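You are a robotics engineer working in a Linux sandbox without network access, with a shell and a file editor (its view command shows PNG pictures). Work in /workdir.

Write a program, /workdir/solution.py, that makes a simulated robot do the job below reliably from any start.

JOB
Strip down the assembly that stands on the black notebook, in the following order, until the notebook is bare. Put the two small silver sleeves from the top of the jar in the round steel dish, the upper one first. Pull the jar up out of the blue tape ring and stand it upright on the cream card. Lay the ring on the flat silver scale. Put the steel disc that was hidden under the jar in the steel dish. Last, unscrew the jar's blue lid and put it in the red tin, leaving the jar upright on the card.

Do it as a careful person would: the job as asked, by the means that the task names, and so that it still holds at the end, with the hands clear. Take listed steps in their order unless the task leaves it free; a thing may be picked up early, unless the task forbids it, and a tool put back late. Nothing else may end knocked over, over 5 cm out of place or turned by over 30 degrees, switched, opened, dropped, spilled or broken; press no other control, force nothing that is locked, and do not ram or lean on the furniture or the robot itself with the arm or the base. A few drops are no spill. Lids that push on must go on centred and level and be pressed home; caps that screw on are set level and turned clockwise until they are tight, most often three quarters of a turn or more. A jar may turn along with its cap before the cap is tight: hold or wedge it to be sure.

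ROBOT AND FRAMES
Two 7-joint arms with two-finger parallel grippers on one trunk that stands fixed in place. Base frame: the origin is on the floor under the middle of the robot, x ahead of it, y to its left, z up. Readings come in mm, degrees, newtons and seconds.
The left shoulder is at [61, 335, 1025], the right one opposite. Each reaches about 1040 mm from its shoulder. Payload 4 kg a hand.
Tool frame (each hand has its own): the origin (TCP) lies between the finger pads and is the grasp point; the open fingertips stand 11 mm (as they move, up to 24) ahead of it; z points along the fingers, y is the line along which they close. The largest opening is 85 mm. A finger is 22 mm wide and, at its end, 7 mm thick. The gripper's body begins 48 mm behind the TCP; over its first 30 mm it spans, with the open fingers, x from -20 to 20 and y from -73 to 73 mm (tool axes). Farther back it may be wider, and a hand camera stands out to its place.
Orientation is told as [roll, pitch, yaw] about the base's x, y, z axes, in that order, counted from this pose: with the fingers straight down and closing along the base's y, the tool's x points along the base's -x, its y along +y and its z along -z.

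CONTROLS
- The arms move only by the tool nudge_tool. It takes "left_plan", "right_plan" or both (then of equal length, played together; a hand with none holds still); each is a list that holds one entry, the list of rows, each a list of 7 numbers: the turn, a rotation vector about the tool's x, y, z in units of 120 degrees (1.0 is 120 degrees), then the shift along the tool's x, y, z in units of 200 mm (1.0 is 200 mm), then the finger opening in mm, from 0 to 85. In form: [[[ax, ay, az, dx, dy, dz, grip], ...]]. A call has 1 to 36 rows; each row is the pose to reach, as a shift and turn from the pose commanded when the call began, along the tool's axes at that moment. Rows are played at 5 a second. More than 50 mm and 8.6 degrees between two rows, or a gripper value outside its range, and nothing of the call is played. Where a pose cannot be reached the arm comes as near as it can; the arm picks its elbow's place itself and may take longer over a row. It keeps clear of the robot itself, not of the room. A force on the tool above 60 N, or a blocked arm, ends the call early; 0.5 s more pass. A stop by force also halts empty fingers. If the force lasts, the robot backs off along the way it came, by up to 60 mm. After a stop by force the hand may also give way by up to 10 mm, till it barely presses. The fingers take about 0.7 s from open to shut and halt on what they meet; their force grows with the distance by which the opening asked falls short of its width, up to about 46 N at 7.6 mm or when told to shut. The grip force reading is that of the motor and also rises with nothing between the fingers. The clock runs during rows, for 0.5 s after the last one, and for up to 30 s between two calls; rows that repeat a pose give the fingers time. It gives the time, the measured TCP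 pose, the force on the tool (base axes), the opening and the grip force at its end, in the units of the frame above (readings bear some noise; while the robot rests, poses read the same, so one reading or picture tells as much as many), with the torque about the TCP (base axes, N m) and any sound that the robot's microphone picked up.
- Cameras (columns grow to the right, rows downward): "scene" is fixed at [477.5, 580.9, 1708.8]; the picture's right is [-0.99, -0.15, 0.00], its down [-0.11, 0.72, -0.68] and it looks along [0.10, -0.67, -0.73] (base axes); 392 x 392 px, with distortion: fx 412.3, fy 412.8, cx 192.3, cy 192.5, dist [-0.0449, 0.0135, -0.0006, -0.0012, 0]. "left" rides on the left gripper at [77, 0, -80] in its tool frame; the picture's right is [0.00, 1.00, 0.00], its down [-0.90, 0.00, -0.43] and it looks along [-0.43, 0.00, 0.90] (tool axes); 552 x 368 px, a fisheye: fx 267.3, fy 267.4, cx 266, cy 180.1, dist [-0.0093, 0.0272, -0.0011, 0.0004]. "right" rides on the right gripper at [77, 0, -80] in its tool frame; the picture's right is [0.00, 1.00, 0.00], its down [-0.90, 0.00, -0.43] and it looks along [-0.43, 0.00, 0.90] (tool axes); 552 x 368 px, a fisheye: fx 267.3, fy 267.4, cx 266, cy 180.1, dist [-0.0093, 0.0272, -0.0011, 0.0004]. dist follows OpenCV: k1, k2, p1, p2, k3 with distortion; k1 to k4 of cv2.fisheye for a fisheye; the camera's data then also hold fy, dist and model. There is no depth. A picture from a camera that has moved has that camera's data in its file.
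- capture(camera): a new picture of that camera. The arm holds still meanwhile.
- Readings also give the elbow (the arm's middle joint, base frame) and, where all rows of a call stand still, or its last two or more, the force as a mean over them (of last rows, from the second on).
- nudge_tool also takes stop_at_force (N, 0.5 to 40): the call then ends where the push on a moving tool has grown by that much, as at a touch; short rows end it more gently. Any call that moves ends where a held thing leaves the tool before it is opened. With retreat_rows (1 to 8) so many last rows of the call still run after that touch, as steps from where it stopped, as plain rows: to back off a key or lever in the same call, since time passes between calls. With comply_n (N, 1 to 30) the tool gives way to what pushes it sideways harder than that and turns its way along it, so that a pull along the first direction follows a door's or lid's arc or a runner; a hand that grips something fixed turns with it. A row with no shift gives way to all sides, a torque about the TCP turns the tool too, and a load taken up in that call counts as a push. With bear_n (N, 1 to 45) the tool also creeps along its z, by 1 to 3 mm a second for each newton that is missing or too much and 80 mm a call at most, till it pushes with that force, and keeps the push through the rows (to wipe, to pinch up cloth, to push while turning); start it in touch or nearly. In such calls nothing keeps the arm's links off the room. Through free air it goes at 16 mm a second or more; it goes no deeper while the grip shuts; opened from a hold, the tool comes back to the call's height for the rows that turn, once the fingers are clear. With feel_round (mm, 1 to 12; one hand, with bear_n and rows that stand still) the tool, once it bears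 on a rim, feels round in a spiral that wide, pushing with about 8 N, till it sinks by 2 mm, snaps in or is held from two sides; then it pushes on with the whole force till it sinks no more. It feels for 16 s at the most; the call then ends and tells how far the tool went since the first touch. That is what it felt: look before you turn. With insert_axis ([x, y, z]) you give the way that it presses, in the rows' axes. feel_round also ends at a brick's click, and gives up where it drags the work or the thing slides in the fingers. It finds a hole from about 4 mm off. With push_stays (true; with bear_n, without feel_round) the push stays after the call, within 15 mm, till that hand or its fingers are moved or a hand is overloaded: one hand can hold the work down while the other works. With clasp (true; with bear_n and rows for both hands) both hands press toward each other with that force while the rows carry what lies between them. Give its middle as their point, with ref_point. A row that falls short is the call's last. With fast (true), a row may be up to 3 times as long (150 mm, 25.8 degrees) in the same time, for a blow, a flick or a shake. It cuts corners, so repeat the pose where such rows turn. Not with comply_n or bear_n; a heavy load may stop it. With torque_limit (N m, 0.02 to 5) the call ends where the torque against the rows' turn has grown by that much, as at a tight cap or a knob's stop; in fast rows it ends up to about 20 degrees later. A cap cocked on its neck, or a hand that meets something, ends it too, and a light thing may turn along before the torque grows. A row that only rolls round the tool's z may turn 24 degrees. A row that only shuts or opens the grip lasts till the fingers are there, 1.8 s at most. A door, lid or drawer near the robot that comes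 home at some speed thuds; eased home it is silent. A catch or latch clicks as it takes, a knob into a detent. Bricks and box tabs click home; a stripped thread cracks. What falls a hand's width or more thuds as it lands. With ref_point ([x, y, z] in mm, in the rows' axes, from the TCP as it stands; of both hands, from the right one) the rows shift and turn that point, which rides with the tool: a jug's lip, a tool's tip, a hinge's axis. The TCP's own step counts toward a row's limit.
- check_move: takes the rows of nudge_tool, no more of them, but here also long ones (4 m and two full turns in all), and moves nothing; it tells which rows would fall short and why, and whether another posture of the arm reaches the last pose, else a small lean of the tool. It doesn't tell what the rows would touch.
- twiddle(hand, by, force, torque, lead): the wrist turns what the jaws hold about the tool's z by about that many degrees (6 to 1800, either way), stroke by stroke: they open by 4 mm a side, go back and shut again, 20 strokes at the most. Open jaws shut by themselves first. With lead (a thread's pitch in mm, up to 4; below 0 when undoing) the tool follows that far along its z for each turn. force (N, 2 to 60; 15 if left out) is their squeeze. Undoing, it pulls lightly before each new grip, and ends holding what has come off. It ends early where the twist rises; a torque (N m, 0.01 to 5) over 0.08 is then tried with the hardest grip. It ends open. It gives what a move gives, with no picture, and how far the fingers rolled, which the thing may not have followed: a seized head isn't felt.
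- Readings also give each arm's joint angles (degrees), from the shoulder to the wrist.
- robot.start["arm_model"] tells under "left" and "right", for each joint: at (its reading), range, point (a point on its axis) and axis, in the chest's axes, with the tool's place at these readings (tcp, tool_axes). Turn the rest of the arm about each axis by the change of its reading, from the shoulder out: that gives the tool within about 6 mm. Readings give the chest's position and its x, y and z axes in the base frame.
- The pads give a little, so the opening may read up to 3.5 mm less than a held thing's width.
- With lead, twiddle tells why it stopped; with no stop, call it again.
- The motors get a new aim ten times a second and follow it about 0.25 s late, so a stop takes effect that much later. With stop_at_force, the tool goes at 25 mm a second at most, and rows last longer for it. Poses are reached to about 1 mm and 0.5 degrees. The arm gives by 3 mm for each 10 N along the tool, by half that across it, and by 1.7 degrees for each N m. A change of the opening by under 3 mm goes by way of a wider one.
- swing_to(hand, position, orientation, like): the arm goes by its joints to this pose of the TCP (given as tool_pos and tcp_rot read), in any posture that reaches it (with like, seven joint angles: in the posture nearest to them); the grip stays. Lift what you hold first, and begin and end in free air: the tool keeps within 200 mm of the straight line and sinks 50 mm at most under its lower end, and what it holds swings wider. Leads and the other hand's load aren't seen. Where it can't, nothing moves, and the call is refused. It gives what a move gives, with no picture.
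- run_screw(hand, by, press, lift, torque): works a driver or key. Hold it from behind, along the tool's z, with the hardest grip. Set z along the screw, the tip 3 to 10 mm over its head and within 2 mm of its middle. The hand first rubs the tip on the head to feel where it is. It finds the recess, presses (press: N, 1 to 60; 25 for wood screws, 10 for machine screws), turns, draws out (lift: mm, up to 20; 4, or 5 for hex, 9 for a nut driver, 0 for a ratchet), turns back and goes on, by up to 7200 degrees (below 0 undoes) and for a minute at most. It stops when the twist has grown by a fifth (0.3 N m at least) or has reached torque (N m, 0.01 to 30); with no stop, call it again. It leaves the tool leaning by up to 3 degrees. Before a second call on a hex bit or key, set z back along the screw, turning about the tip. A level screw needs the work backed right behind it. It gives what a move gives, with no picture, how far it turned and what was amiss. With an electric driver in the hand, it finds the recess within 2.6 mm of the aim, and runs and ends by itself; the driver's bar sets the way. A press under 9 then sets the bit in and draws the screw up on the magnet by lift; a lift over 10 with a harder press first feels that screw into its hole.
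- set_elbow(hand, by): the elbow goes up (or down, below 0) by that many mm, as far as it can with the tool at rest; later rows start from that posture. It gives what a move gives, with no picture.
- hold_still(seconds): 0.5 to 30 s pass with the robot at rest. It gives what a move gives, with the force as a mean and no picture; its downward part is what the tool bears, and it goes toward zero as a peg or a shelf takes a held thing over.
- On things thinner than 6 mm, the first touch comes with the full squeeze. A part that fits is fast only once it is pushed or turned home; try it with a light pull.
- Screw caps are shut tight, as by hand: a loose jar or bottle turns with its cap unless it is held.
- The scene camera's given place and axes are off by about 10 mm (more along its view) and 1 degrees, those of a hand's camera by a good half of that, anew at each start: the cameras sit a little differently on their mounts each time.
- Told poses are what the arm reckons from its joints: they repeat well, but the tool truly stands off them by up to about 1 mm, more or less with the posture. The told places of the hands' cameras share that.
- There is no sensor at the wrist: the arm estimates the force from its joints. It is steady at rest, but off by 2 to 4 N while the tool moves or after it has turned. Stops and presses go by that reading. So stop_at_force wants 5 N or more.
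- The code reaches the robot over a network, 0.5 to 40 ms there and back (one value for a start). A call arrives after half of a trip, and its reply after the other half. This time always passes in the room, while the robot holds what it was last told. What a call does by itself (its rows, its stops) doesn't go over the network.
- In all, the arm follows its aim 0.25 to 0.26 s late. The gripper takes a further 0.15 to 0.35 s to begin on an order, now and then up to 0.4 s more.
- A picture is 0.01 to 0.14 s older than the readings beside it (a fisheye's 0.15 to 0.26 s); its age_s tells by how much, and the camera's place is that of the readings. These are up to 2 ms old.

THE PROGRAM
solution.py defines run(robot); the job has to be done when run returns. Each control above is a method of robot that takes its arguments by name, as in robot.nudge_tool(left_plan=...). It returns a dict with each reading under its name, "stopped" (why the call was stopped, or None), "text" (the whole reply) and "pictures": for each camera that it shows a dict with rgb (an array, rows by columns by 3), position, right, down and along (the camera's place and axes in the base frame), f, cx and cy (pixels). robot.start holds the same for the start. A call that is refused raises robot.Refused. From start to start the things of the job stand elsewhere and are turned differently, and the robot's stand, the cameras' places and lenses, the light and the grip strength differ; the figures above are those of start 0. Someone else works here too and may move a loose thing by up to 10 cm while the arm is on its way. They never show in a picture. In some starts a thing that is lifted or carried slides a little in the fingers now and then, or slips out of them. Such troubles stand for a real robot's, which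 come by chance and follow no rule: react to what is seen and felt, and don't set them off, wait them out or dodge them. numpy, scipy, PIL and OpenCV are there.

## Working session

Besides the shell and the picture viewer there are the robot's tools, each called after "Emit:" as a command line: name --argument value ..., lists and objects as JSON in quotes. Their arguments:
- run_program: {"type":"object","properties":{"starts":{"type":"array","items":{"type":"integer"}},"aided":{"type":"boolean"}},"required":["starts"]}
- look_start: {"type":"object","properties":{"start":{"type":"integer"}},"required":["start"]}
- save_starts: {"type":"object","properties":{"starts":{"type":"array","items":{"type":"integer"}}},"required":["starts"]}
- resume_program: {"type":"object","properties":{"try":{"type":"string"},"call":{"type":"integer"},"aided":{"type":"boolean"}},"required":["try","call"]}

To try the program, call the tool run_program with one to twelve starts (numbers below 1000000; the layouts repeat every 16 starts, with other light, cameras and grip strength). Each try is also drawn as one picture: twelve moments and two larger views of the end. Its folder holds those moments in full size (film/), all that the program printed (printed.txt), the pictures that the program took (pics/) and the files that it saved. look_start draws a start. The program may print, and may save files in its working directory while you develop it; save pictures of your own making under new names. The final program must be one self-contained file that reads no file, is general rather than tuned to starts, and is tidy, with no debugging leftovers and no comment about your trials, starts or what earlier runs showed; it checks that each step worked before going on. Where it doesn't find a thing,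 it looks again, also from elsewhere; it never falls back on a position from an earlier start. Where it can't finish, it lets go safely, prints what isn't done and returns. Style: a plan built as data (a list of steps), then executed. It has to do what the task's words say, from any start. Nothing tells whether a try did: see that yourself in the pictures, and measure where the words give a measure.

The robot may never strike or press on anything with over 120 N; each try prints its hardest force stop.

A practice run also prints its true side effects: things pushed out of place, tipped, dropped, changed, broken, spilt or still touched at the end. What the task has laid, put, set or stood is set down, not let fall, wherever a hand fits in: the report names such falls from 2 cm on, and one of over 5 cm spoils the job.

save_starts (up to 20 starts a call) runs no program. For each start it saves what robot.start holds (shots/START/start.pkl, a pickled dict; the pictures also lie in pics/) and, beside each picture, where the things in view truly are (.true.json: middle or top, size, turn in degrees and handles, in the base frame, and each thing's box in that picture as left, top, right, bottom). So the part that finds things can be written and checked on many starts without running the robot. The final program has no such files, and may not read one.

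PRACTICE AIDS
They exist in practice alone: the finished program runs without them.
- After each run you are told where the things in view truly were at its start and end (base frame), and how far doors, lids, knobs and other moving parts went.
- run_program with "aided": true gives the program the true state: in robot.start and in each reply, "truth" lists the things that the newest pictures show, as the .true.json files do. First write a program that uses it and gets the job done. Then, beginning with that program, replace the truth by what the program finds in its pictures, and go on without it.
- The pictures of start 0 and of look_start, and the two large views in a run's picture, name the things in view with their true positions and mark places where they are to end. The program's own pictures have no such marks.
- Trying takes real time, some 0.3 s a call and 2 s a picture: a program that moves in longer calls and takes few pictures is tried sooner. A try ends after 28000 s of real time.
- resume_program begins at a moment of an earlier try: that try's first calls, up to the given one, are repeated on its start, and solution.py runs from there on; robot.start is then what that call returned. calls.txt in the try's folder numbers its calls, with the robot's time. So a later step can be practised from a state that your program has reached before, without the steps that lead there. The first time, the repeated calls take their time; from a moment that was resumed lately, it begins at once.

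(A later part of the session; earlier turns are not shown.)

View /workdir/m1.png

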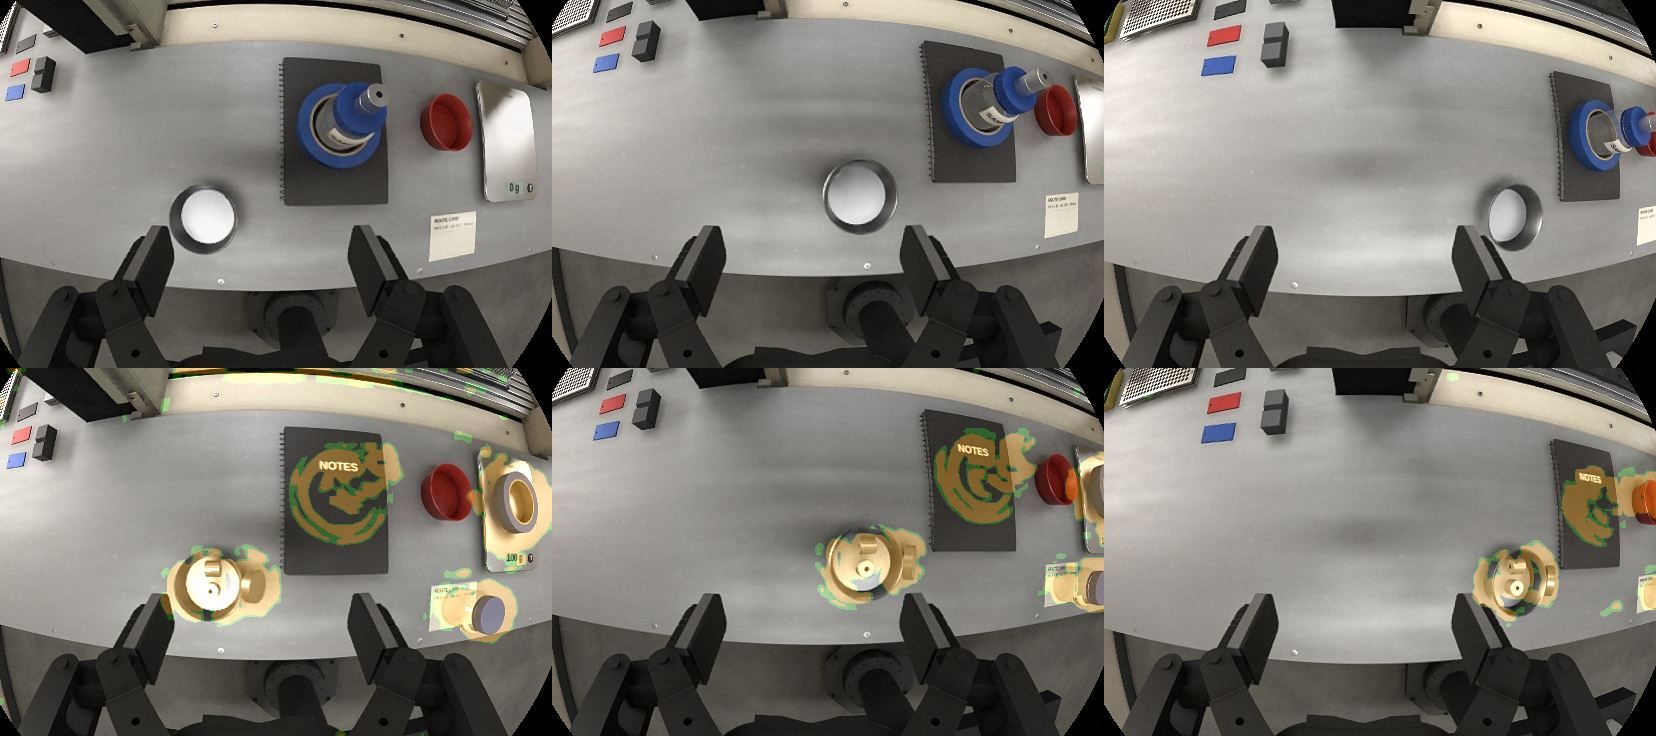

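```bash
cd /workdir && cat build.sh && cat dev/ed.py && cat src/a_head.py src/b_things.py
```

```text
cd /workdir && cat src/[a-e]_*.py > dev/main.py
if [ "$1" = final ]; then cp dev/main.py solution.py; else cat dev/main.py src/z_wrap.py | sed "s/@DROP@/${DROP:-dict()}/; s/@PLAN@/${PLAN:-PLAN}/" > solution.py; fi
B='/workdir/src/b_things.py'; J='/workdir/src/e_job.py'; A='/workdir/src/a_head.py'; V='/workdir/src/c_view.py'; H='/workdir/src/d_hand.py'; Z='/workdir/src/z_wrap.py'
def sub(f,a,b,n=1):
    s=open(f).read(); assert s.count(a)==n,(f,a,s.count(a)); open(f,'w').write(s.replace(a,b))
"""Strip down the assembly on the notebook: sleeves, jar, tape ring, disc, and last the jar's lid.

The things are found by their outlines in the hand cameras' pictures. The job is the list PLAN at
the end of this file. Lengths are in mm, angles in degrees, places in the robot's base frame.
"""
from copy import copy
from dataclasses import dataclass, replace
from itertools import islice
from typing import Callable

import cv2
import numpy as np
from scipy.ndimage import binary_opening, label, maximum_filter1d
from scipy.optimize import least_squares
from scipy.spatial.transform import Rotation

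BENCH = 900.0                           # height of the bench top
UP = np.array([0.0, 0.0, 1.0])
PAD = 11.0                              # half the width of a finger
OPEN = 85.0
LENS = np.array([77.0, 0.0, -80.0])     # a hand camera's place and line of sight, in tool axes
SIGHT = np.array([-0.43, 0.0, 0.90])
FAIR, GOOD = 0.4, 0.57                  # quality of a sighting that is worth a closer look, and that is trusted
TRIES = 7                               # at each step of the plan


class Trouble(Exception):
    """A step cannot go on as planned."""


# ---------------------------------------------------------------------------------------- geometry

def way(heading):
    return np.array([np.cos(np.radians(heading)), np.sin(np.radians(heading)), 0.0])


def bearing(v):
    return float(np.degrees(np.arctan2(v[1], v[0])))


def at(xy, z):
    return np.array([xy[0], xy[1], z], float)


def gap(a, b):
    return float(np.hypot(a[0] - b[0], a[1] - b[1]))


def spun(points, yaw):
    c, s, _ = way(yaw)
    return points @ np.array([[c, s], [-s, c]])


def lifted(points, z):
    return np.concatenate([points, np.full((*points.shape[:-1], 1), float(z))], -1)


def block(*spans):
    """A coarse grid of points that fills a box."""
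    ticks = [np.linspace(a, b, int(np.ceil(abs(b - a) / 25)) + 1) for a, b in spans]
    return np.stack(np.meshgrid(*ticks), -1).reshape(-1, 3)


def drum(middle, radius, heights):
    """Rings of points round an upright axis."""
    return np.array([at(middle, z) + radius * way(a) for z in heights for a in range(0, 360, 20)])


class Pose:
    """A place of the TCP. The camera side faces the heading; the fingers lean that way by the tilt."""

    def __init__(self, p, heading, tilt):
        self.p, self.heading, self.tilt = np.array(p, float), float(heading), float(tilt)
        cos, sin, _ = way(tilt)
        x, z = way(heading) * cos + UP * sin, way(heading) * sin - UP * cos
        self.axes = np.column_stack([x, way(heading - 90), z])

    def __add__(self, shift):
        return Pose(self.p + shift, self.heading, self.tilt)

    def moved(self, up=0.0, back=0.0):
        return self + (UP * up - way(self.heading) * back)

    def toward(self, other, part):
        return Pose(self.p + part * (other.p - self.p), self.heading + part * (other.heading - self.heading),
                    self.tilt + part * (other.tilt - self.tilt))

    def line_to(self, other, step, turn):
        """The poses after this one on the straight way to the other, at most a step and a turn apart."""
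        swing = np.hypot(other.heading - self.heading, other.tilt - self.tilt)
        count = max(1, int(np.ceil(max(np.linalg.norm(other.p - self.p) / step, swing / turn))))
        return [self.toward(other, k / count) for k in range(1, count + 1)]

    def carry(self, points):
        return self.p + points @ self.axes.T

    def lowest_tip(self, opening):
        return self.carry(np.array([-PAD, 0, tip_lead(opening)]))[2]


def aimed(local, point, heading, tilt):
    """The pose that brings a point given in tool axes to a point in the room."""
    pose = Pose(point, heading, tilt)
    return pose + -(pose.axes @ local)


def tip_lead(opening):
    """How far the fingertips, which swing on an arc, stand ahead of the TCP."""
    return 11 + 0.94 * (np.sqrt(57.15 ** 2 - (opening / 2 - 5) ** 2) - 43.1)


def finger_parts(opening):
    """The pads and links of both fingers as convex bodies, in tool axes."""
    side, tip = opening / 2, tip_lead(opening)
    knuckle = block((-13, 13), (side - 2, side + 17), (tip - 39, tip - 39))
    pad = np.vstack([knuckle, block((-13, 13), (side - 2, side + 9), (tip - 15, tip + 2))])
    link = np.vstack([knuckle, block((-8, 8), (side + 34, side + 34), (tip - 46, tip - 46)),
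                      block((-20, 20), (5, 50), (-55, -55)), block((-8, 8), (76, 76), (-62, -62))])
    return [part * [1, sign, 1] for part in (pad, link) for sign in (1, -1)]


HEEL = np.array([-PAD, 0, tip_lead(0)])     # the lower edge of the shut fingertips, which pushes things
HAND_BODY = np.vstack([block((-53, 20), (-15, 15), (-120, -83)), block((60, 101), (-15, 15), (-105, -78)),
                       block((38, 87), (-50, 50), (-170, -142)), drum((0, 0), 38, (-100, -125)),
                       drum((0, 0), 46, range(-330, -149, 30))])


# ------------------------------------------------------------------------------------------ things

class Outline:
    """A circle or a rectangle with round corners. Shade is 1 if it is darker inside, -1 if lighter."""
    reach = np.inf          # how far to either side its look stays the same

    def __init__(self, length, width=None, corner=0.0, shade=0):
        self.round, self.shade = width is None, shade
        self.half = np.array([length, width or length]) / 2
        self.corner = length / 2 if self.round else corner
        if self.round:
            self.normals = np.array([way(a)[:2] for a in range(-45, 315, 3)])
            self.points = self.normals * self.corner
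        else:
            self.normals = np.repeat([way(a)[:2] for a in (0, 90, 180, 270)], 30, axis=0)
            along = spun(self.normals, 90) * np.tile(np.linspace(-1, 1, 30), 4)[:, None]
            self.points = self.normals * self.half + along * (self.half - corner)
        self.size = np.linalg.norm(self.points, axis=1).max()
        self.yaws = [0.0] if self.round else np.arange(0.0, 180.0, 3.0)

    def outside(self, points):
        """How far points, given in the outline's own axes, lie outside it."""
        beyond = np.abs(points) - (self.half - self.corner)
        return np.linalg.norm(np.maximum(beyond, 0), axis=-1) + np.minimum(beyond.max(-1), 0) - self.corner

    def extent(self, slant):
        return self.size

    def posed(self, yaw, slant):
        """Its points and normals in the base's axes, as they show along a line of sight of this slant."""
        return spun(self.points, yaw), spun(self.normals, yaw)


class Barrel(Outline):
    """A shiny cylinder on its side. It shows as lengthwise stripes that stop at both its ends."""
    reach = 40.0

    def __init__(self, length, diameter):
        super().__init__(length, diameter)
        self.yaws = np.arange(0.0, 180.0, 10.0)
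        run = np.linspace(-0.85, 0.85, 12)
        ends = [[(x, y) for y in run] for x in (1, 1, -1, -1)]
        stripes = [[(x, y) for x in run] for y in np.linspace(-1, 1, 6)]
        self.lines = np.array(ends + stripes) * self.half

    def extent(self, slant):
        return self.size + 2 * self.half[1] * np.linalg.norm(slant)

    def posed(self, yaw, slant):
        (lengthwise, crosswise), (x, y), radius = spun(slant, -yaw), np.moveaxis(self.lines, -1, 0), self.half[1]
        wide = np.hypot(1, crosswise)
        bow = lengthwise * (np.sqrt(radius ** 2 - y ** 2) + crosswise * y) / wide
        lines = spun(np.stack([x + bow, y * wide], -1), yaw) - slant * radius
        normals = spun(np.gradient(lines, axis=1), 90).reshape(-1, 2)
        return lines.reshape(-1, 2), normals / np.linalg.norm(normals, axis=1, keepdims=True)


@dataclass(frozen=True)
class Grip:
    width: float            # of the thing between the pads
    depth: float            # of the fingertips under the thing's top
    wide: float             # opening to come down round it
    loose: float            # opening to let it go
    tilt: float             # least tilt of the hand
    peek: tuple             # how far above and short of a goal the camera sees the goal past the held thing
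    ahead: float = 0.0      # of the thing's middle from the middle of the pads
    aside: float = 0.0      # of the pads from the thing's middle
    dip: float = np.inf     # how far the fingertips fit into a vessel beside the thing


@dataclass(frozen=True)
class Kind:
    outline: Outline        # of the top face
    height: float
    looks: Callable         # whether the colours of its face, its middle and its surroundings fit
    inset: float = 0.85     # where the face's colour is read, as a part of the outline
    grip: Grip = None
    hollow: float = 0.0     # depth of a vessel
    floor: Outline = None   # of a vessel whose rim shows more than one edge
    hole: float = 0.0       # radius of a ring's hole
    bulge: float = 0.0      # by how much the body stands out past the top face
    least: float = GOOD     # quality that will do where the thing is expected

    @property
    def lying(self):
        return isinstance(self.outline, Barrel)

    @property
    def forms(self):
        """The ways in which the same thing may rest."""
        return SLEEVE_FORMS if self in SLEEVE_FORMS else (self,)

    def grasp(self, top, heading, tilt):
        """The pose that grips the thing, with the fingers' lower corners just clear of its support."""
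        grip, lean = self.grip, np.sin(np.radians(tilt))
        ahead = min(grip.ahead, self.height / 2 / lean - PAD)
        depth = min(grip.depth, self.height - 1.3 - (PAD + ahead) * lean)
        return aimed([ahead, grip.aside, tip_lead(grip.width)], top - UP * depth, heading, tilt)


def grey(colour):
    return colour.max() < 1.45 * colour.min()


def blue(face, *_):
    return face[2] > 1.3 * face[0]


def red(face, middle, around):
    return face[0] > 1.7 * face[1]


def black(face, middle, around):
    return face.mean() < 0.75 * around.mean()


def cream(face, middle, around):
    return face.mean() > 0.95 and grey(face)


def silver(face, middle, around):
    return face.mean() > 0.45 and grey(face)


def steel(face, middle, around):
    return grey(face)


def steel_on_bench(face, middle, around):
    return grey(face) and around.mean() > 0.55


def bored(face, middle, around):
    return grey(face) and middle.mean() < 0.85 * face.mean()


SLEEVE = Kind(Outline(21.2), 20, bored, 0.65, Grip(22, 12, 50, 28, tilt=12, peek=(60, 25)))
LYING_SLEEVE = Kind(Barrel(19, 21), 22, steel, 0.5, Grip(21, 17, 50, 28, tilt=12, peek=(60, 25), ahead=2), least=FAIR)
SLEEVE_FORMS = (SLEEVE, LYING_SLEEVE)
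JAR_GRIP = Grip(64, 52, OPEN, OPEN, tilt=12, peek=(22, 70), ahead=-3)
OPEN_JAR = Kind(Outline(50), 88, lambda *_: True, 0.7, replace(JAR_GRIP, depth=49), bulge=7)
KINDS = {
    "notebook": Kind(Outline(210, 155, 6, shade=1), 13, black),
    "scale": Kind(Outline(218, 168, 18), 18, silver, 0.8, least=0.45),
    "card": Kind(Outline(105, 74, 3, shade=-1), 0.3, cream, 0.9, least=0.45),
    "dish": Kind(Outline(89), 35, steel_on_bench, 0.8, hollow=31, floor=Outline(73.7)),
    "tin": Kind(Outline(89), 35, red, 0.8, hollow=31),
    "ring": Kind(Outline(112), 25, blue, 0.87, Grip(19, 18, 30, 30, tilt=20, peek=(60, 55), aside=47.5), hole=38),
    "disc": Kind(Outline(44), 12, steel, 0.7, Grip(44, 9, 62, 47, tilt=7.5, peek=(60, 45), ahead=5.5)),
    "jar": Kind(Outline(54), 91, blue, 0.7, JAR_GRIP, bulge=5, least=0.5),
    "lid": Kind(Outline(54), 15, blue, 0.7, Grip(54, 8, 64, 57.5, tilt=12, peek=(60, 50), ahead=-4, dip=9.5)),
    "lower sleeve": SLEEVE,
    "upper sleeve": SLEEVE,
}
FURNISHINGS = ("notebook", "scale", "card", "dish", "tin")
STACK = ("disc", "jar", "lower sleeve", "upper sleeve")


@dataclass(frozen=True)
class Place:
    """Where a thing stands."""
    kind: Kind
    top: np.ndarray         # middle of its top face
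    yaw: float = 0.0
    quality: float = 0.0    # of the sighting, up to 1
    view: "View" = None     # the picture that showed it
    ray: np.ndarray = None  # the way to it in that camera's axes
    lost: bool = False      # it has fallen, and the place is only a guess

    def revised(self):
        """The same sighting under the camera's present mount."""
        line = self.view.axes @ self.ray
        return replace(self, top=self.view.origin + line * (self.top[2] - self.view.origin[2]) / line[2])

    @property
    def base(self):
        return self.top[2] - self.kind.height

    @property
    def surface(self):
        """The height at which it bears other things."""
        return self.top[2] - self.kind.hollow

    def level_for(self, kind):
        """The height at which it bears a thing of this kind, which may be too large to go into it."""
        return self.top[2] if kind.outline.size > self.kind.outline.size else self.surface

    def edge(self, scale=1.0):
        return lifted(self.top[:2] + spun(self.kind.outline.points * scale, self.yaw), self.top[2])

    def outside(self, points):
        return self.kind.outline.outside(spun(points[..., :2] - self.top[:2], -self.yaw)) - self.kind.bulge

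    def body(self):
        return drum(self.top, self.kind.outline.size + self.kind.bulge + 1, (self.base, self.top[2]))


class Bench(dict):
    """The places of the things that are not in a hand, by name."""

    def others(self, *names):
        return [place for name, place in self.items() if name not in names]

    def contents(self, goal):
        return [name for name, place in self.items() if name not in FURNISHINGS and not place.lost
                and self[goal].outside(place.top) < 0 and abs(place.base - self[goal].surface) < 3]

    def twins(self, name):
        return [place for place in self.others(name) if place.kind in self[name].kind.forms]

    def stacked(self, point):
        """The parts whose middles lie on one upright line with the point."""
        return [name for name, place in self.items() if name not in FURNISHINGS and gap(place.top, point) < 12]

    def ground(self, kind, point, *without):
        """The height of whatever would bear a thing of this kind at this point."""
        return max([BENCH] + [place.level_for(kind) for place in self.others(*without) if place.outside(point) < 0
                              and gap(place.top, point) >= place.kind.hole and place.kind.outline.size > kind.hole])

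    def admits(self, name, place):
        """Whether a thing can be at this place: borne by something, and clear of all that is too high to lean on."""
        radius = place.kind.outline.half.min()
        walls = [other for other in self.others(name) if other.top[2] - radius > place.base > other.base - 3]
        return (abs(self.ground(place.kind, place.top, name) - place.base) < 1
                and all(abs(wall.outside(place.top)) > radius - 4 for wall in walls))

    def prop(self, name):
        """The highest furnishing on whose edge a flat thing would be leaning, if there is one."""
        place, radius = self[name], self[name].kind.outline.size
        if name in FURNISHINGS or radius < place.kind.height:
            return None

        def props(other):
            borne = other.outside(place.top) <= 0 and place.base > other.level_for(place.kind) - 5
            return not borne and place.base < other.top[2] - 5 and other.outside(place.top) < radius - 4

        return max(filter(props, map(self.get, FURNISHINGS)), key=lambda other: other.top[2], default=None)

    def span(self):
        """Between which x the bench is sure to be there and free: as far as things stand on it."""
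        known = np.concatenate([[600.0, 700.0]] + [self[name].edge()[:, 0] for name in FURNISHINGS if name in self])
        return known.min(), known.max() + 5

    def lift_needed(self, points, margin, *without):
        """How far the points have to rise to clear all things by the margin."""
        lift = BENCH + margin - points[:, 2].min()
        for place in self.others(*without):
            over = points[place.outside(points) < margin, 2]
            lift = max(lift, place.top[2] + margin - over.min(initial=np.inf))
        return max(lift, 0.0)

    def shift(self, name, found):
        """Note a new sighting; what is stacked with the thing has moved along with it."""
        old = self[name]
        if abs(old.top[2] - found.top[2]) < 1 and not old.lost:
            for other in self.contents(name) if name in FURNISHINGS else self.stacked(old.top):
                self[other] = replace(self[other], top=self[other].top + found.top - old.top)
        self[name] = found
```

```bash
cd /workdir && cat src/c_view.py src/d_hand.py
```

```text
# ------------------------------------------------------------------------------------------ seeing

class View:
    """A hand camera's picture, in which outlines are sought on level planes."""
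    FAINT = 2.5             # slope of an edge that counts half, in grey levels a pixel
    LEAST_SEEN = 0.6        # an outline of which less is in sight counts for less

    def __init__(self, picture, mount, hidden):
        self.lens, self.rgb = picture, picture["rgb"].astype(np.float32)
        self.remount(mount)
        v, u = np.indices(self.rgb.shape[:2])
        self.clear = np.pad(np.hypot(u - picture["cx"], v - picture["cy"])[3:-3, 3:-3] < 0.52 * u.shape[1], 3)
        self.clear = self.clear.astype(np.uint8)
        self.clear = self.masked(hidden)
        colours = self.rgb[self.clear > 0]
        self.white = np.median(colours[colours.min(1) >= np.percentile(colours.min(1), 55)], axis=0)

    def remount(self, mount):
        """Correct the camera's told place by a shift and a turn in its own axes."""
        told = np.column_stack([self.lens[name] for name in ("right", "down", "along")])
        self.origin = self.lens["position"] + told @ mount[:3]
        self.axes = told @ Rotation.from_rotvec(mount[3:], degrees=True).as_matrix()

    def masked(self, bodies):
        clear = self.clear.copy()
        for body in bodies:
            cv2.fillConvexPoly(clear, cv2.convexHull(self.pixels(body).round().astype(np.int32)), 0)
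        return clear

    def past(self, bodies):
        """The same view, leaving out what these bodies hide."""
        view = copy(self)
        view.clear = self.masked(bodies)
        return view

    def detail(self):
        """The picture without its grain and its soft shadows."""
        return cv2.GaussianBlur(self.rgb, (0, 0), 1) - cv2.GaussianBlur(self.rgb, (0, 0), 8)

    def since(self, earlier):
        """The same view, leaving out what has not changed since an earlier picture from the same pose."""
        now, then, play = self.detail(), earlier.detail(), np.ones((5, 5), np.uint8)
        excess = np.maximum(now - cv2.dilate(then, play), cv2.erode(then, play) - now).mean(2).clip(0)
        view = copy(self)
        view.clear = self.clear & cv2.dilate((cv2.blur(excess, (9, 9)) > 2.5).astype(np.uint8), play, iterations=5)
        return view

    def pixels(self, points):
        lens, q = self.lens, (points - self.origin) @ self.axes
        side = np.hypot(q[..., 0], q[..., 1]) + 1e-9
        angle = np.minimum(np.arctan2(side, q[..., 2]), 1.6)
        bent = angle * np.polyval([*lens["dist"][::-1], 1.0], angle ** 2) / side
        return (q[..., :2] * bent[..., None] * [lens["f"], lens["fy"]] + [lens["cx"], lens["cy"]]).astype(np.float32)

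    def sample(self, points):
        """The colours at a sheet of points, and which of the points are in sight."""
        uv = self.pixels(points)
        return (cv2.remap(self.rgb, uv, None, cv2.INTER_CUBIC, borderMode=cv2.BORDER_REPLICATE),
                cv2.remap(self.clear, uv, None, cv2.INTER_NEAREST) > 0)

    def grain(self, point):
        return np.linalg.norm(point - self.origin) / self.lens["f"]

    def tint(self, points, percentile=50):
        """The colour along some points, as parts of the bench's colour."""
        colours, seen = self.sample(points[None])
        return np.percentile(colours[seen], percentile, axis=0) / self.white if seen.any() else np.zeros(3)

    def search(self, outline, near, span):
        """The likeliest places, turns and scores of an outline on the level of near, within span of it."""
        cell = 1.15 * self.grain((at(self.origin, near[2]) + near) / 2)
        cell = cell if outline.round else max(cell, outline.size / 45)
        slant = (near - self.origin)[:2] / (self.origin - near)[2]
        half = int(outline.extent(slant) / cell) + 2
        nx, ny = (int(s / cell) + half + 1 for s in np.broadcast_to(span, 2))
        grid = np.stack(np.mgrid[-nx:nx + 1, -ny:ny + 1], -1) * cell + near[:2]
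        image, seen = self.sample(lifted(grid, near[2]))
        if not seen.any():
            return
        image = cv2.GaussianBlur(image, (0, 0), 0.8)
        gx, gy = (cv2.Sobel(image, cv2.CV_32F, *order, scale=1 / 8) for order in ((0, 1), (1, 0)))
        if outline.shade:
            a, b = gx.mean(2) * outline.shade, gy.mean(2) * outline.shade
            weight = seen / np.sqrt(a * a + b * b + self.FAINT ** 2)
        else:
            a, b = (gx * gx - gy * gy).mean(2), (2 * gx * gy).mean(2)
            weight = seen / ((gx * gx + gy * gy).mean(2) + self.FAINT ** 2)
        fields = [field.astype(np.float32) for field in (a * weight, b * weight, seen)]
        scores = []
        for points, normals in (outline.posed(yaw, slant) for yaw in outline.yaws):
            (i, j), (u, v) = (points / cell + half).round().astype(int).T, normals.T
            sums = []
            for field, part in zip(fields, (u, v, 1.0) if outline.shade else (u * u - v * v, 2 * u * v, 1.0)):
                kernel = np.zeros((2 * half + 1, 2 * half + 1), np.float32)
                np.add.at(kernel, (i, j), part / len(i))
                sums.append(cv2.filter2D(field, -1, kernel)[half:-half, half:-half])
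            scores.append((sums[0] + sums[1]) / np.maximum(sums[2], self.LEAST_SEEN))
        best, turn, grid = np.max(scores, 0), np.argmax(scores, 0), grid[half:-half, half:-half]
        for _ in range(5):
            peak = np.unravel_index(best.argmax(), best.shape)
            if best[peak] < 0.2:
                break
            yield at(grid[peak], near[2]), outline.yaws[turn[peak]], float(best[peak])
            best[np.linalg.norm(grid - grid[peak], axis=-1) < max(0.3 * outline.size, 5)] = -1

    def tiles(self, outline, near, span):
        """The same for any span: tile by tile, where the outline's look changes within it."""
        span = np.broadcast_to(span, 2)
        counts = np.maximum(np.ceil(span / outline.reach), 1).astype(int)
        for index in np.ndindex(*counts):
            offset = (2 * np.array(index) + 1 - counts) * span / counts
            yield from self.search(outline, near + at(offset, 0), span / counts)

    def slopes(self, outline, top, yaw, swell, steps):
        """How the picture changes across and along an outline at some steps off it, and what of it is in sight."""
        points, normals = spun(outline.points, yaw), spun(outline.normals, yaw)
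        probes, cell = top[:2] + points[:, None] + normals[:, None] * (steps + swell)[:, None], self.grain(top)
        across, along = normals[:, None] * cell, spun(normals, 90)[:, None] * cell
        patch = [[self.sample(lifted(probes + i * across + j * along, top[2])) for j in (-1, 0, 1)] for i in (-1, 0, 1)]
        colours, seen = (np.array([[probe[k] for probe in row] for row in patch]) for k in (0, 1))
        return (colours[2] - colours[0]).mean(0) / 2, (colours[:, 2] - colours[:, 0]).mean(0) / 2, seen.all((0, 1, 3))

    def refine(self, outline, top, yaw):
        """Fit an outline to the nearby edges: its place, its turn and its excess size."""
        cell, swell = self.grain(top), 0.0
        for reach in (3.5, 2.5, 2.0) if outline.round else (6.0, 3.0, 2.0):
            steps = np.arange(-reach, reach + 0.01, 0.25) * cell
            slope, _, seen = self.slopes(outline, top, yaw, swell, steps)
            slope = slope.mean(2) * outline.shade if outline.shade else np.sqrt((slope ** 2).mean(2))
            peak = slope.argmax(1)
            trust = seen * (peak > 0) * (peak < len(steps) - 1) * np.clip(slope.max(1) / self.FAINT - 0.5, 0, 1)
            lever = (spun(outline.points, 90) * outline.normals).sum(1)
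            model = np.column_stack([spun(outline.normals, yaw), np.radians(lever), np.ones(len(lever))])
            prior, change = np.diag([0.05, 0.05, 0.01, 1.0]), np.zeros(4)
            for width in (reach, 1.0, 0.6, 0.4, 0.4):
                weight = trust / (1 + ((steps[peak] - model @ change) / (width * cell)) ** 2)
                change = np.linalg.solve(model.T @ (model * weight[:, None]) + prior,
                                         model.T @ (weight * steps[peak]) - prior[3] * swell)
            top, yaw, swell = top + at(change, 0), yaw + change[2], swell + change[3]
        return top, yaw, swell

    def rate(self, outline, top, yaw, swell):
        """How well edges run along an outline, on the whole and on its worst side, up to 1."""
        across, along, seen = self.slopes(outline, top, yaw, swell, np.array([-0.75, 0, 0.75]) * self.grain(top))
        if outline.shade:
            across = np.maximum(across * outline.shade, 0)
        across, along = (across ** 2).mean(2), (along ** 2).mean(2)
        sharp = ((across - 3 * along) / (across + 3 * along + self.FAINT ** 2)).max(1).clip(0)
        hits, shown = (sharp * seen).reshape(4, -1).sum(1), seen.reshape(4, -1).sum(1)
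        whole = hits.sum() / max(shown.sum(), self.LEAST_SEEN * len(seen))
        return (2 * whole + min((hit / count for hit, count in zip(hits, shown) if count > 12), default=0.0)) / 3

    def find(self, kind, near, span, least=GOOD):
        """The sightings of a kind of thing whose top is on the level of near, the best first."""
        found = []
        for top, yaw, quality in self.tiles(kind.outline, near, span):
            swell = 0.0
            if not kind.lying:
                top, yaw, swell = self.refine(kind.outline, top, yaw)
                quality = (quality + 2 * self.rate(kind.outline, top, yaw, swell)) / 3
            if quality < least or abs(swell) > 2 + 0.02 * kind.outline.size:
                continue
            if kind.floor:
                floor = self.refine(kind.floor, top - UP * kind.hollow, 0.0)
                top = at(floor[0], top[2]) if gap(floor[0], top) < 3.5 and self.rate(kind.floor, *floor) > 0.3 else top
            place = Place(kind, top, yaw, quality, self, (top - self.origin) @ self.axes)
            face, middle, around = place.edge(kind.inset), place.edge(0.18), place.edge(1.2)
            if kind.looks(self.tint(face), self.tint(middle, 15), self.tint(around)):
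                found.append(place)
        return sorted(found, key=lambda place: -place.quality)

    def sweep(self, kind, level, least=GOOD):
        """The sightings on a level anywhere on the part of the bench that lies before the camera."""
        return self.find(kind, at((670, self.origin[1]), level), (230, 380), least)

    def blotches(self, kind):
        """Where the bench shows enough blue for a blue thing that lies too much askew to show its outline."""
        grid = np.stack(np.mgrid[440:880:3, -380:380:3], -1) + [0, self.origin[1]]
        colours, seen = self.sample(lifted(grid, BENCH + 30))
        patches, count = label(binary_opening(seen & blue(np.moveaxis(colours / self.white, -1, 0)), iterations=2))
        circles = [cv2.minEnclosingCircle(grid[patches == k + 1].astype(np.float32)) for k in range(count)]
        return [Place(kind, at(middle, BENCH + kind.height)) for middle, radius in circles
                if 0.7 < radius / kind.outline.size < 1.4]


def fit_mount(views, tracks):
    """The camera's mount that makes the sightings of each landmark meet, and how far they still miss."""
    def misses(mount):
        for view in views:
            view.remount(mount)
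        parts = [mount[:3] / 6, mount[3:] / 0.6]
        for track in tracks:
            points = np.array([place.revised().top[:2] for place in track])
            heights = np.array([place.view.origin[2] - place.top[2] for place in track])
            blur = 0.3 + np.array([place.ray @ place.ray for place in track]) / heights / 600
            parts.append(((points - np.average(points, 0, blur ** -2)) / blur[:, None]).ravel())
        return np.concatenate(parts)

    mount = least_squares(misses, np.zeros(6), loss="soft_l1").x
    return mount, float(np.median(np.abs(misses(mount)[6:])))


def agreed(sightings, tolerance):
    """The sighting that other pictures bear out best, if they do."""
    def support(place):
        close = [other for other in sightings if gap(other.top, place.top) < tolerance]
        views = {other.view for other in close}
        return sum(max(other.quality for other in close if other.view is view) for view in views)

    best = max(sightings, key=lambda place: support(place) + place.quality, default=None)
    return best if best and support(best) > 1.0 else None


# ------------------------------------------------------------------------------------------ moving

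@dataclass(frozen=True)
class Load:
    """A thing in the fingers."""
    name: str
    source: Place
    grasp: Pose
    body: np.ndarray        # in tool axes


class Hand:
    """One arm with its gripper and camera."""
    EASY_JOINTS = [15, 13, 33, 80, -16, 63, 20]     # a posture at rest that is far from all joints' ends

    def __init__(self, robot, side):
        self.robot, self.side, self.reply = robot, side, robot.start
        self.sign = 1 if side == "left" else -1
        model = robot.start["arm_model"][side]
        joints = np.array(model["point"])
        self.shoulder = np.array(robot.start["chest position"]) + joints[1]
        self.upper, self.fore = np.linalg.norm(joints[3] - joints[1]), np.linalg.norm(joints[5] - joints[3])
        self.length = np.linalg.norm(model["tcp"] - joints[5])
        self.aim = self.measured()
        self.pose = Pose(self.aim[0], -self.sign * (-self.sign * bearing(self.aim[1][:, 0]) % 360), 0)
        self.rest = Pose([600, 400 * self.sign, 1150], 0, 27)
        self.opening, self.load, self.mount, self.view = OPEN, None, np.zeros(6), None
        self.lookouts = {}      # the view from each pose of the survey

    def reading(self, name):
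        return self.reply[f"{self.side}_{name}"]

    @property
    def width(self):
        return self.reading("grip_width")

    def measured(self):
        turn = Rotation.from_euler("xyz", self.reading("tcp_rot"), degrees=True).as_matrix()
        return np.array(self.reading("tool_pos"), float), turn @ np.diag([-1.0, 1.0, -1.0])

    def radial(self, point):
        return bearing(point - self.shoulder)

    def facing(self, heading, point):
        """The same heading, counted from the arm's own direction to the point."""
        return self.radial(point) + (heading - self.radial(point) + 180) % 360 - 180

    def reaches(self, pose):
        """Whether the arm is long enough and the wrist bends far enough for the pose."""
        wrist = pose.p - self.length * pose.axes[:, 2] - self.shoulder
        span = np.linalg.norm(wrist)
        if not 270 < span < self.upper + self.fore - 12 or abs(pose.heading - self.radial(pose.p)) > 135:
            return False
        bend = np.arccos((span ** 2 + self.fore ** 2 - self.upper ** 2) / (2 * span * self.fore))
        dip = np.arcsin(wrist[2] / span) - bend
        forearm = way(bearing(wrist)) * np.cos(dip) + UP * np.sin(dip)
        return forearm @ pose.axes[:, 2] > np.cos(np.radians(110))

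    def within_reach(self, pose):
        """The pose, drawn toward the shoulder as far as is needed to reach it."""
        nearer = (pose + -way(self.radial(pose.p)) * back for back in range(0, 300, 10))
        return next(filter(self.reaches, nearer), pose)

    def parts(self, opening):
        return finger_parts(opening) + ([self.load.body] if self.load else [])

    def play(self, poses, **options):
        """Run one call of rows and tell whether the hand arrived."""
        origin, frame = self.aim
        rows = [[*(Rotation.from_matrix(frame.T @ pose.axes).as_rotvec(degrees=True) / 120).tolist(),
                 *(frame.T @ (pose.p - origin) / 200).tolist(), float(self.opening)] for pose in poses]
        self.reply = self.robot.nudge_tool(**{f"{self.side}_plan": [rows]}, **options)
        (p, axes), last = self.measured(), poses[-1]
        off = Rotation.from_matrix(last.axes.T @ axes).as_rotvec()
        arrived = not self.reply["stopped"] and np.linalg.norm(p - last.p) < 6 and np.linalg.norm(off) < 0.06
        if arrived:
            # A little of the reading goes into the aim, so that rounding does not add up.
            self.aim = last.p + (p - last.p) / 4, last.axes @ Rotation.from_rotvec(off / 4).as_matrix()
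            self.pose = last
        else:
            near = min([self.pose, *poses], key=lambda q: np.linalg.norm(q.p - p) + 100 * np.linalg.norm(q.axes - axes))
            self.aim, self.pose = (p, axes), Pose(p, near.heading, near.tilt)
        if self.load and not arrived:
            self.reply = {**self.robot.hold_still(seconds=0.7), "stopped": self.reply["stopped"]}
        if self.load and not self.holds():
            raise Trouble(f"the {self.load.name} slipped out of the fingers")
        return arrived

    def holds(self):
        return self.width > 0.6 * self.load.source.kind.grip.width

    def go(self, *stops, step=35.0, **options):
        poses = [self.pose]
        for stop in stops:
            poses += poses[-1].line_to(stop, step, 7.5)
        return all(self.play(poses[i:i + 36], **options) for i in range(1, len(poses), 36))

    def move(self, *stops, **options):
        if not self.go(*stops, **options):
            raise Trouble(f"the {self.side} hand did not get through ({self.reply['stopped'] or 'out of reach'})")

    def feel(self, pose, step=5.0, force=8):
        """Go toward a pose until the hand touches something, and tell how much of the way is left."""
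        self.go(pose, step=step, stop_at_force=force)
        return np.linalg.norm(self.pose.p - pose.p)

    def settle(self):
        """At rest, swing the arm into the easy posture if it is far from it."""
        if np.abs(np.subtract(self.reading("joint angles"), self.EASY_JOINTS)).max() > 35:
            self.reply = self.robot.swing_to(hand=self.side, position=list(self.reading("tool_pos")),
                                             orientation=list(self.reading("tcp_rot")), like=self.EASY_JOINTS)
            self.aim = self.measured()

    def fingers(self, opening):
        self.opening = opening
        self.play([self.pose] * 2)
        return self.width

    def squeeze(self, width):
        self.fingers(0)
        self.confirm(width)

    def confirm(self, width):
        if abs(self.width - width) > 4:
            raise Trouble(f"the {self.side} hand closed to {self.width:.0f} mm, not {width:.0f} mm")

    def hold(self, name, place):
        self.load = Load(name, place, self.pose, (place.body() - self.pose.p) @ self.pose.axes)

    def look(self):
        self.reply = self.robot.hold_still(seconds=0.5)
        picture = self.robot.capture(camera=self.side)["pictures"][self.side]
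        p, axes = self.measured()
        self.view = View(picture, self.mount, [p + part @ axes.T for part in self.parts(self.width)])
        return self.view
```

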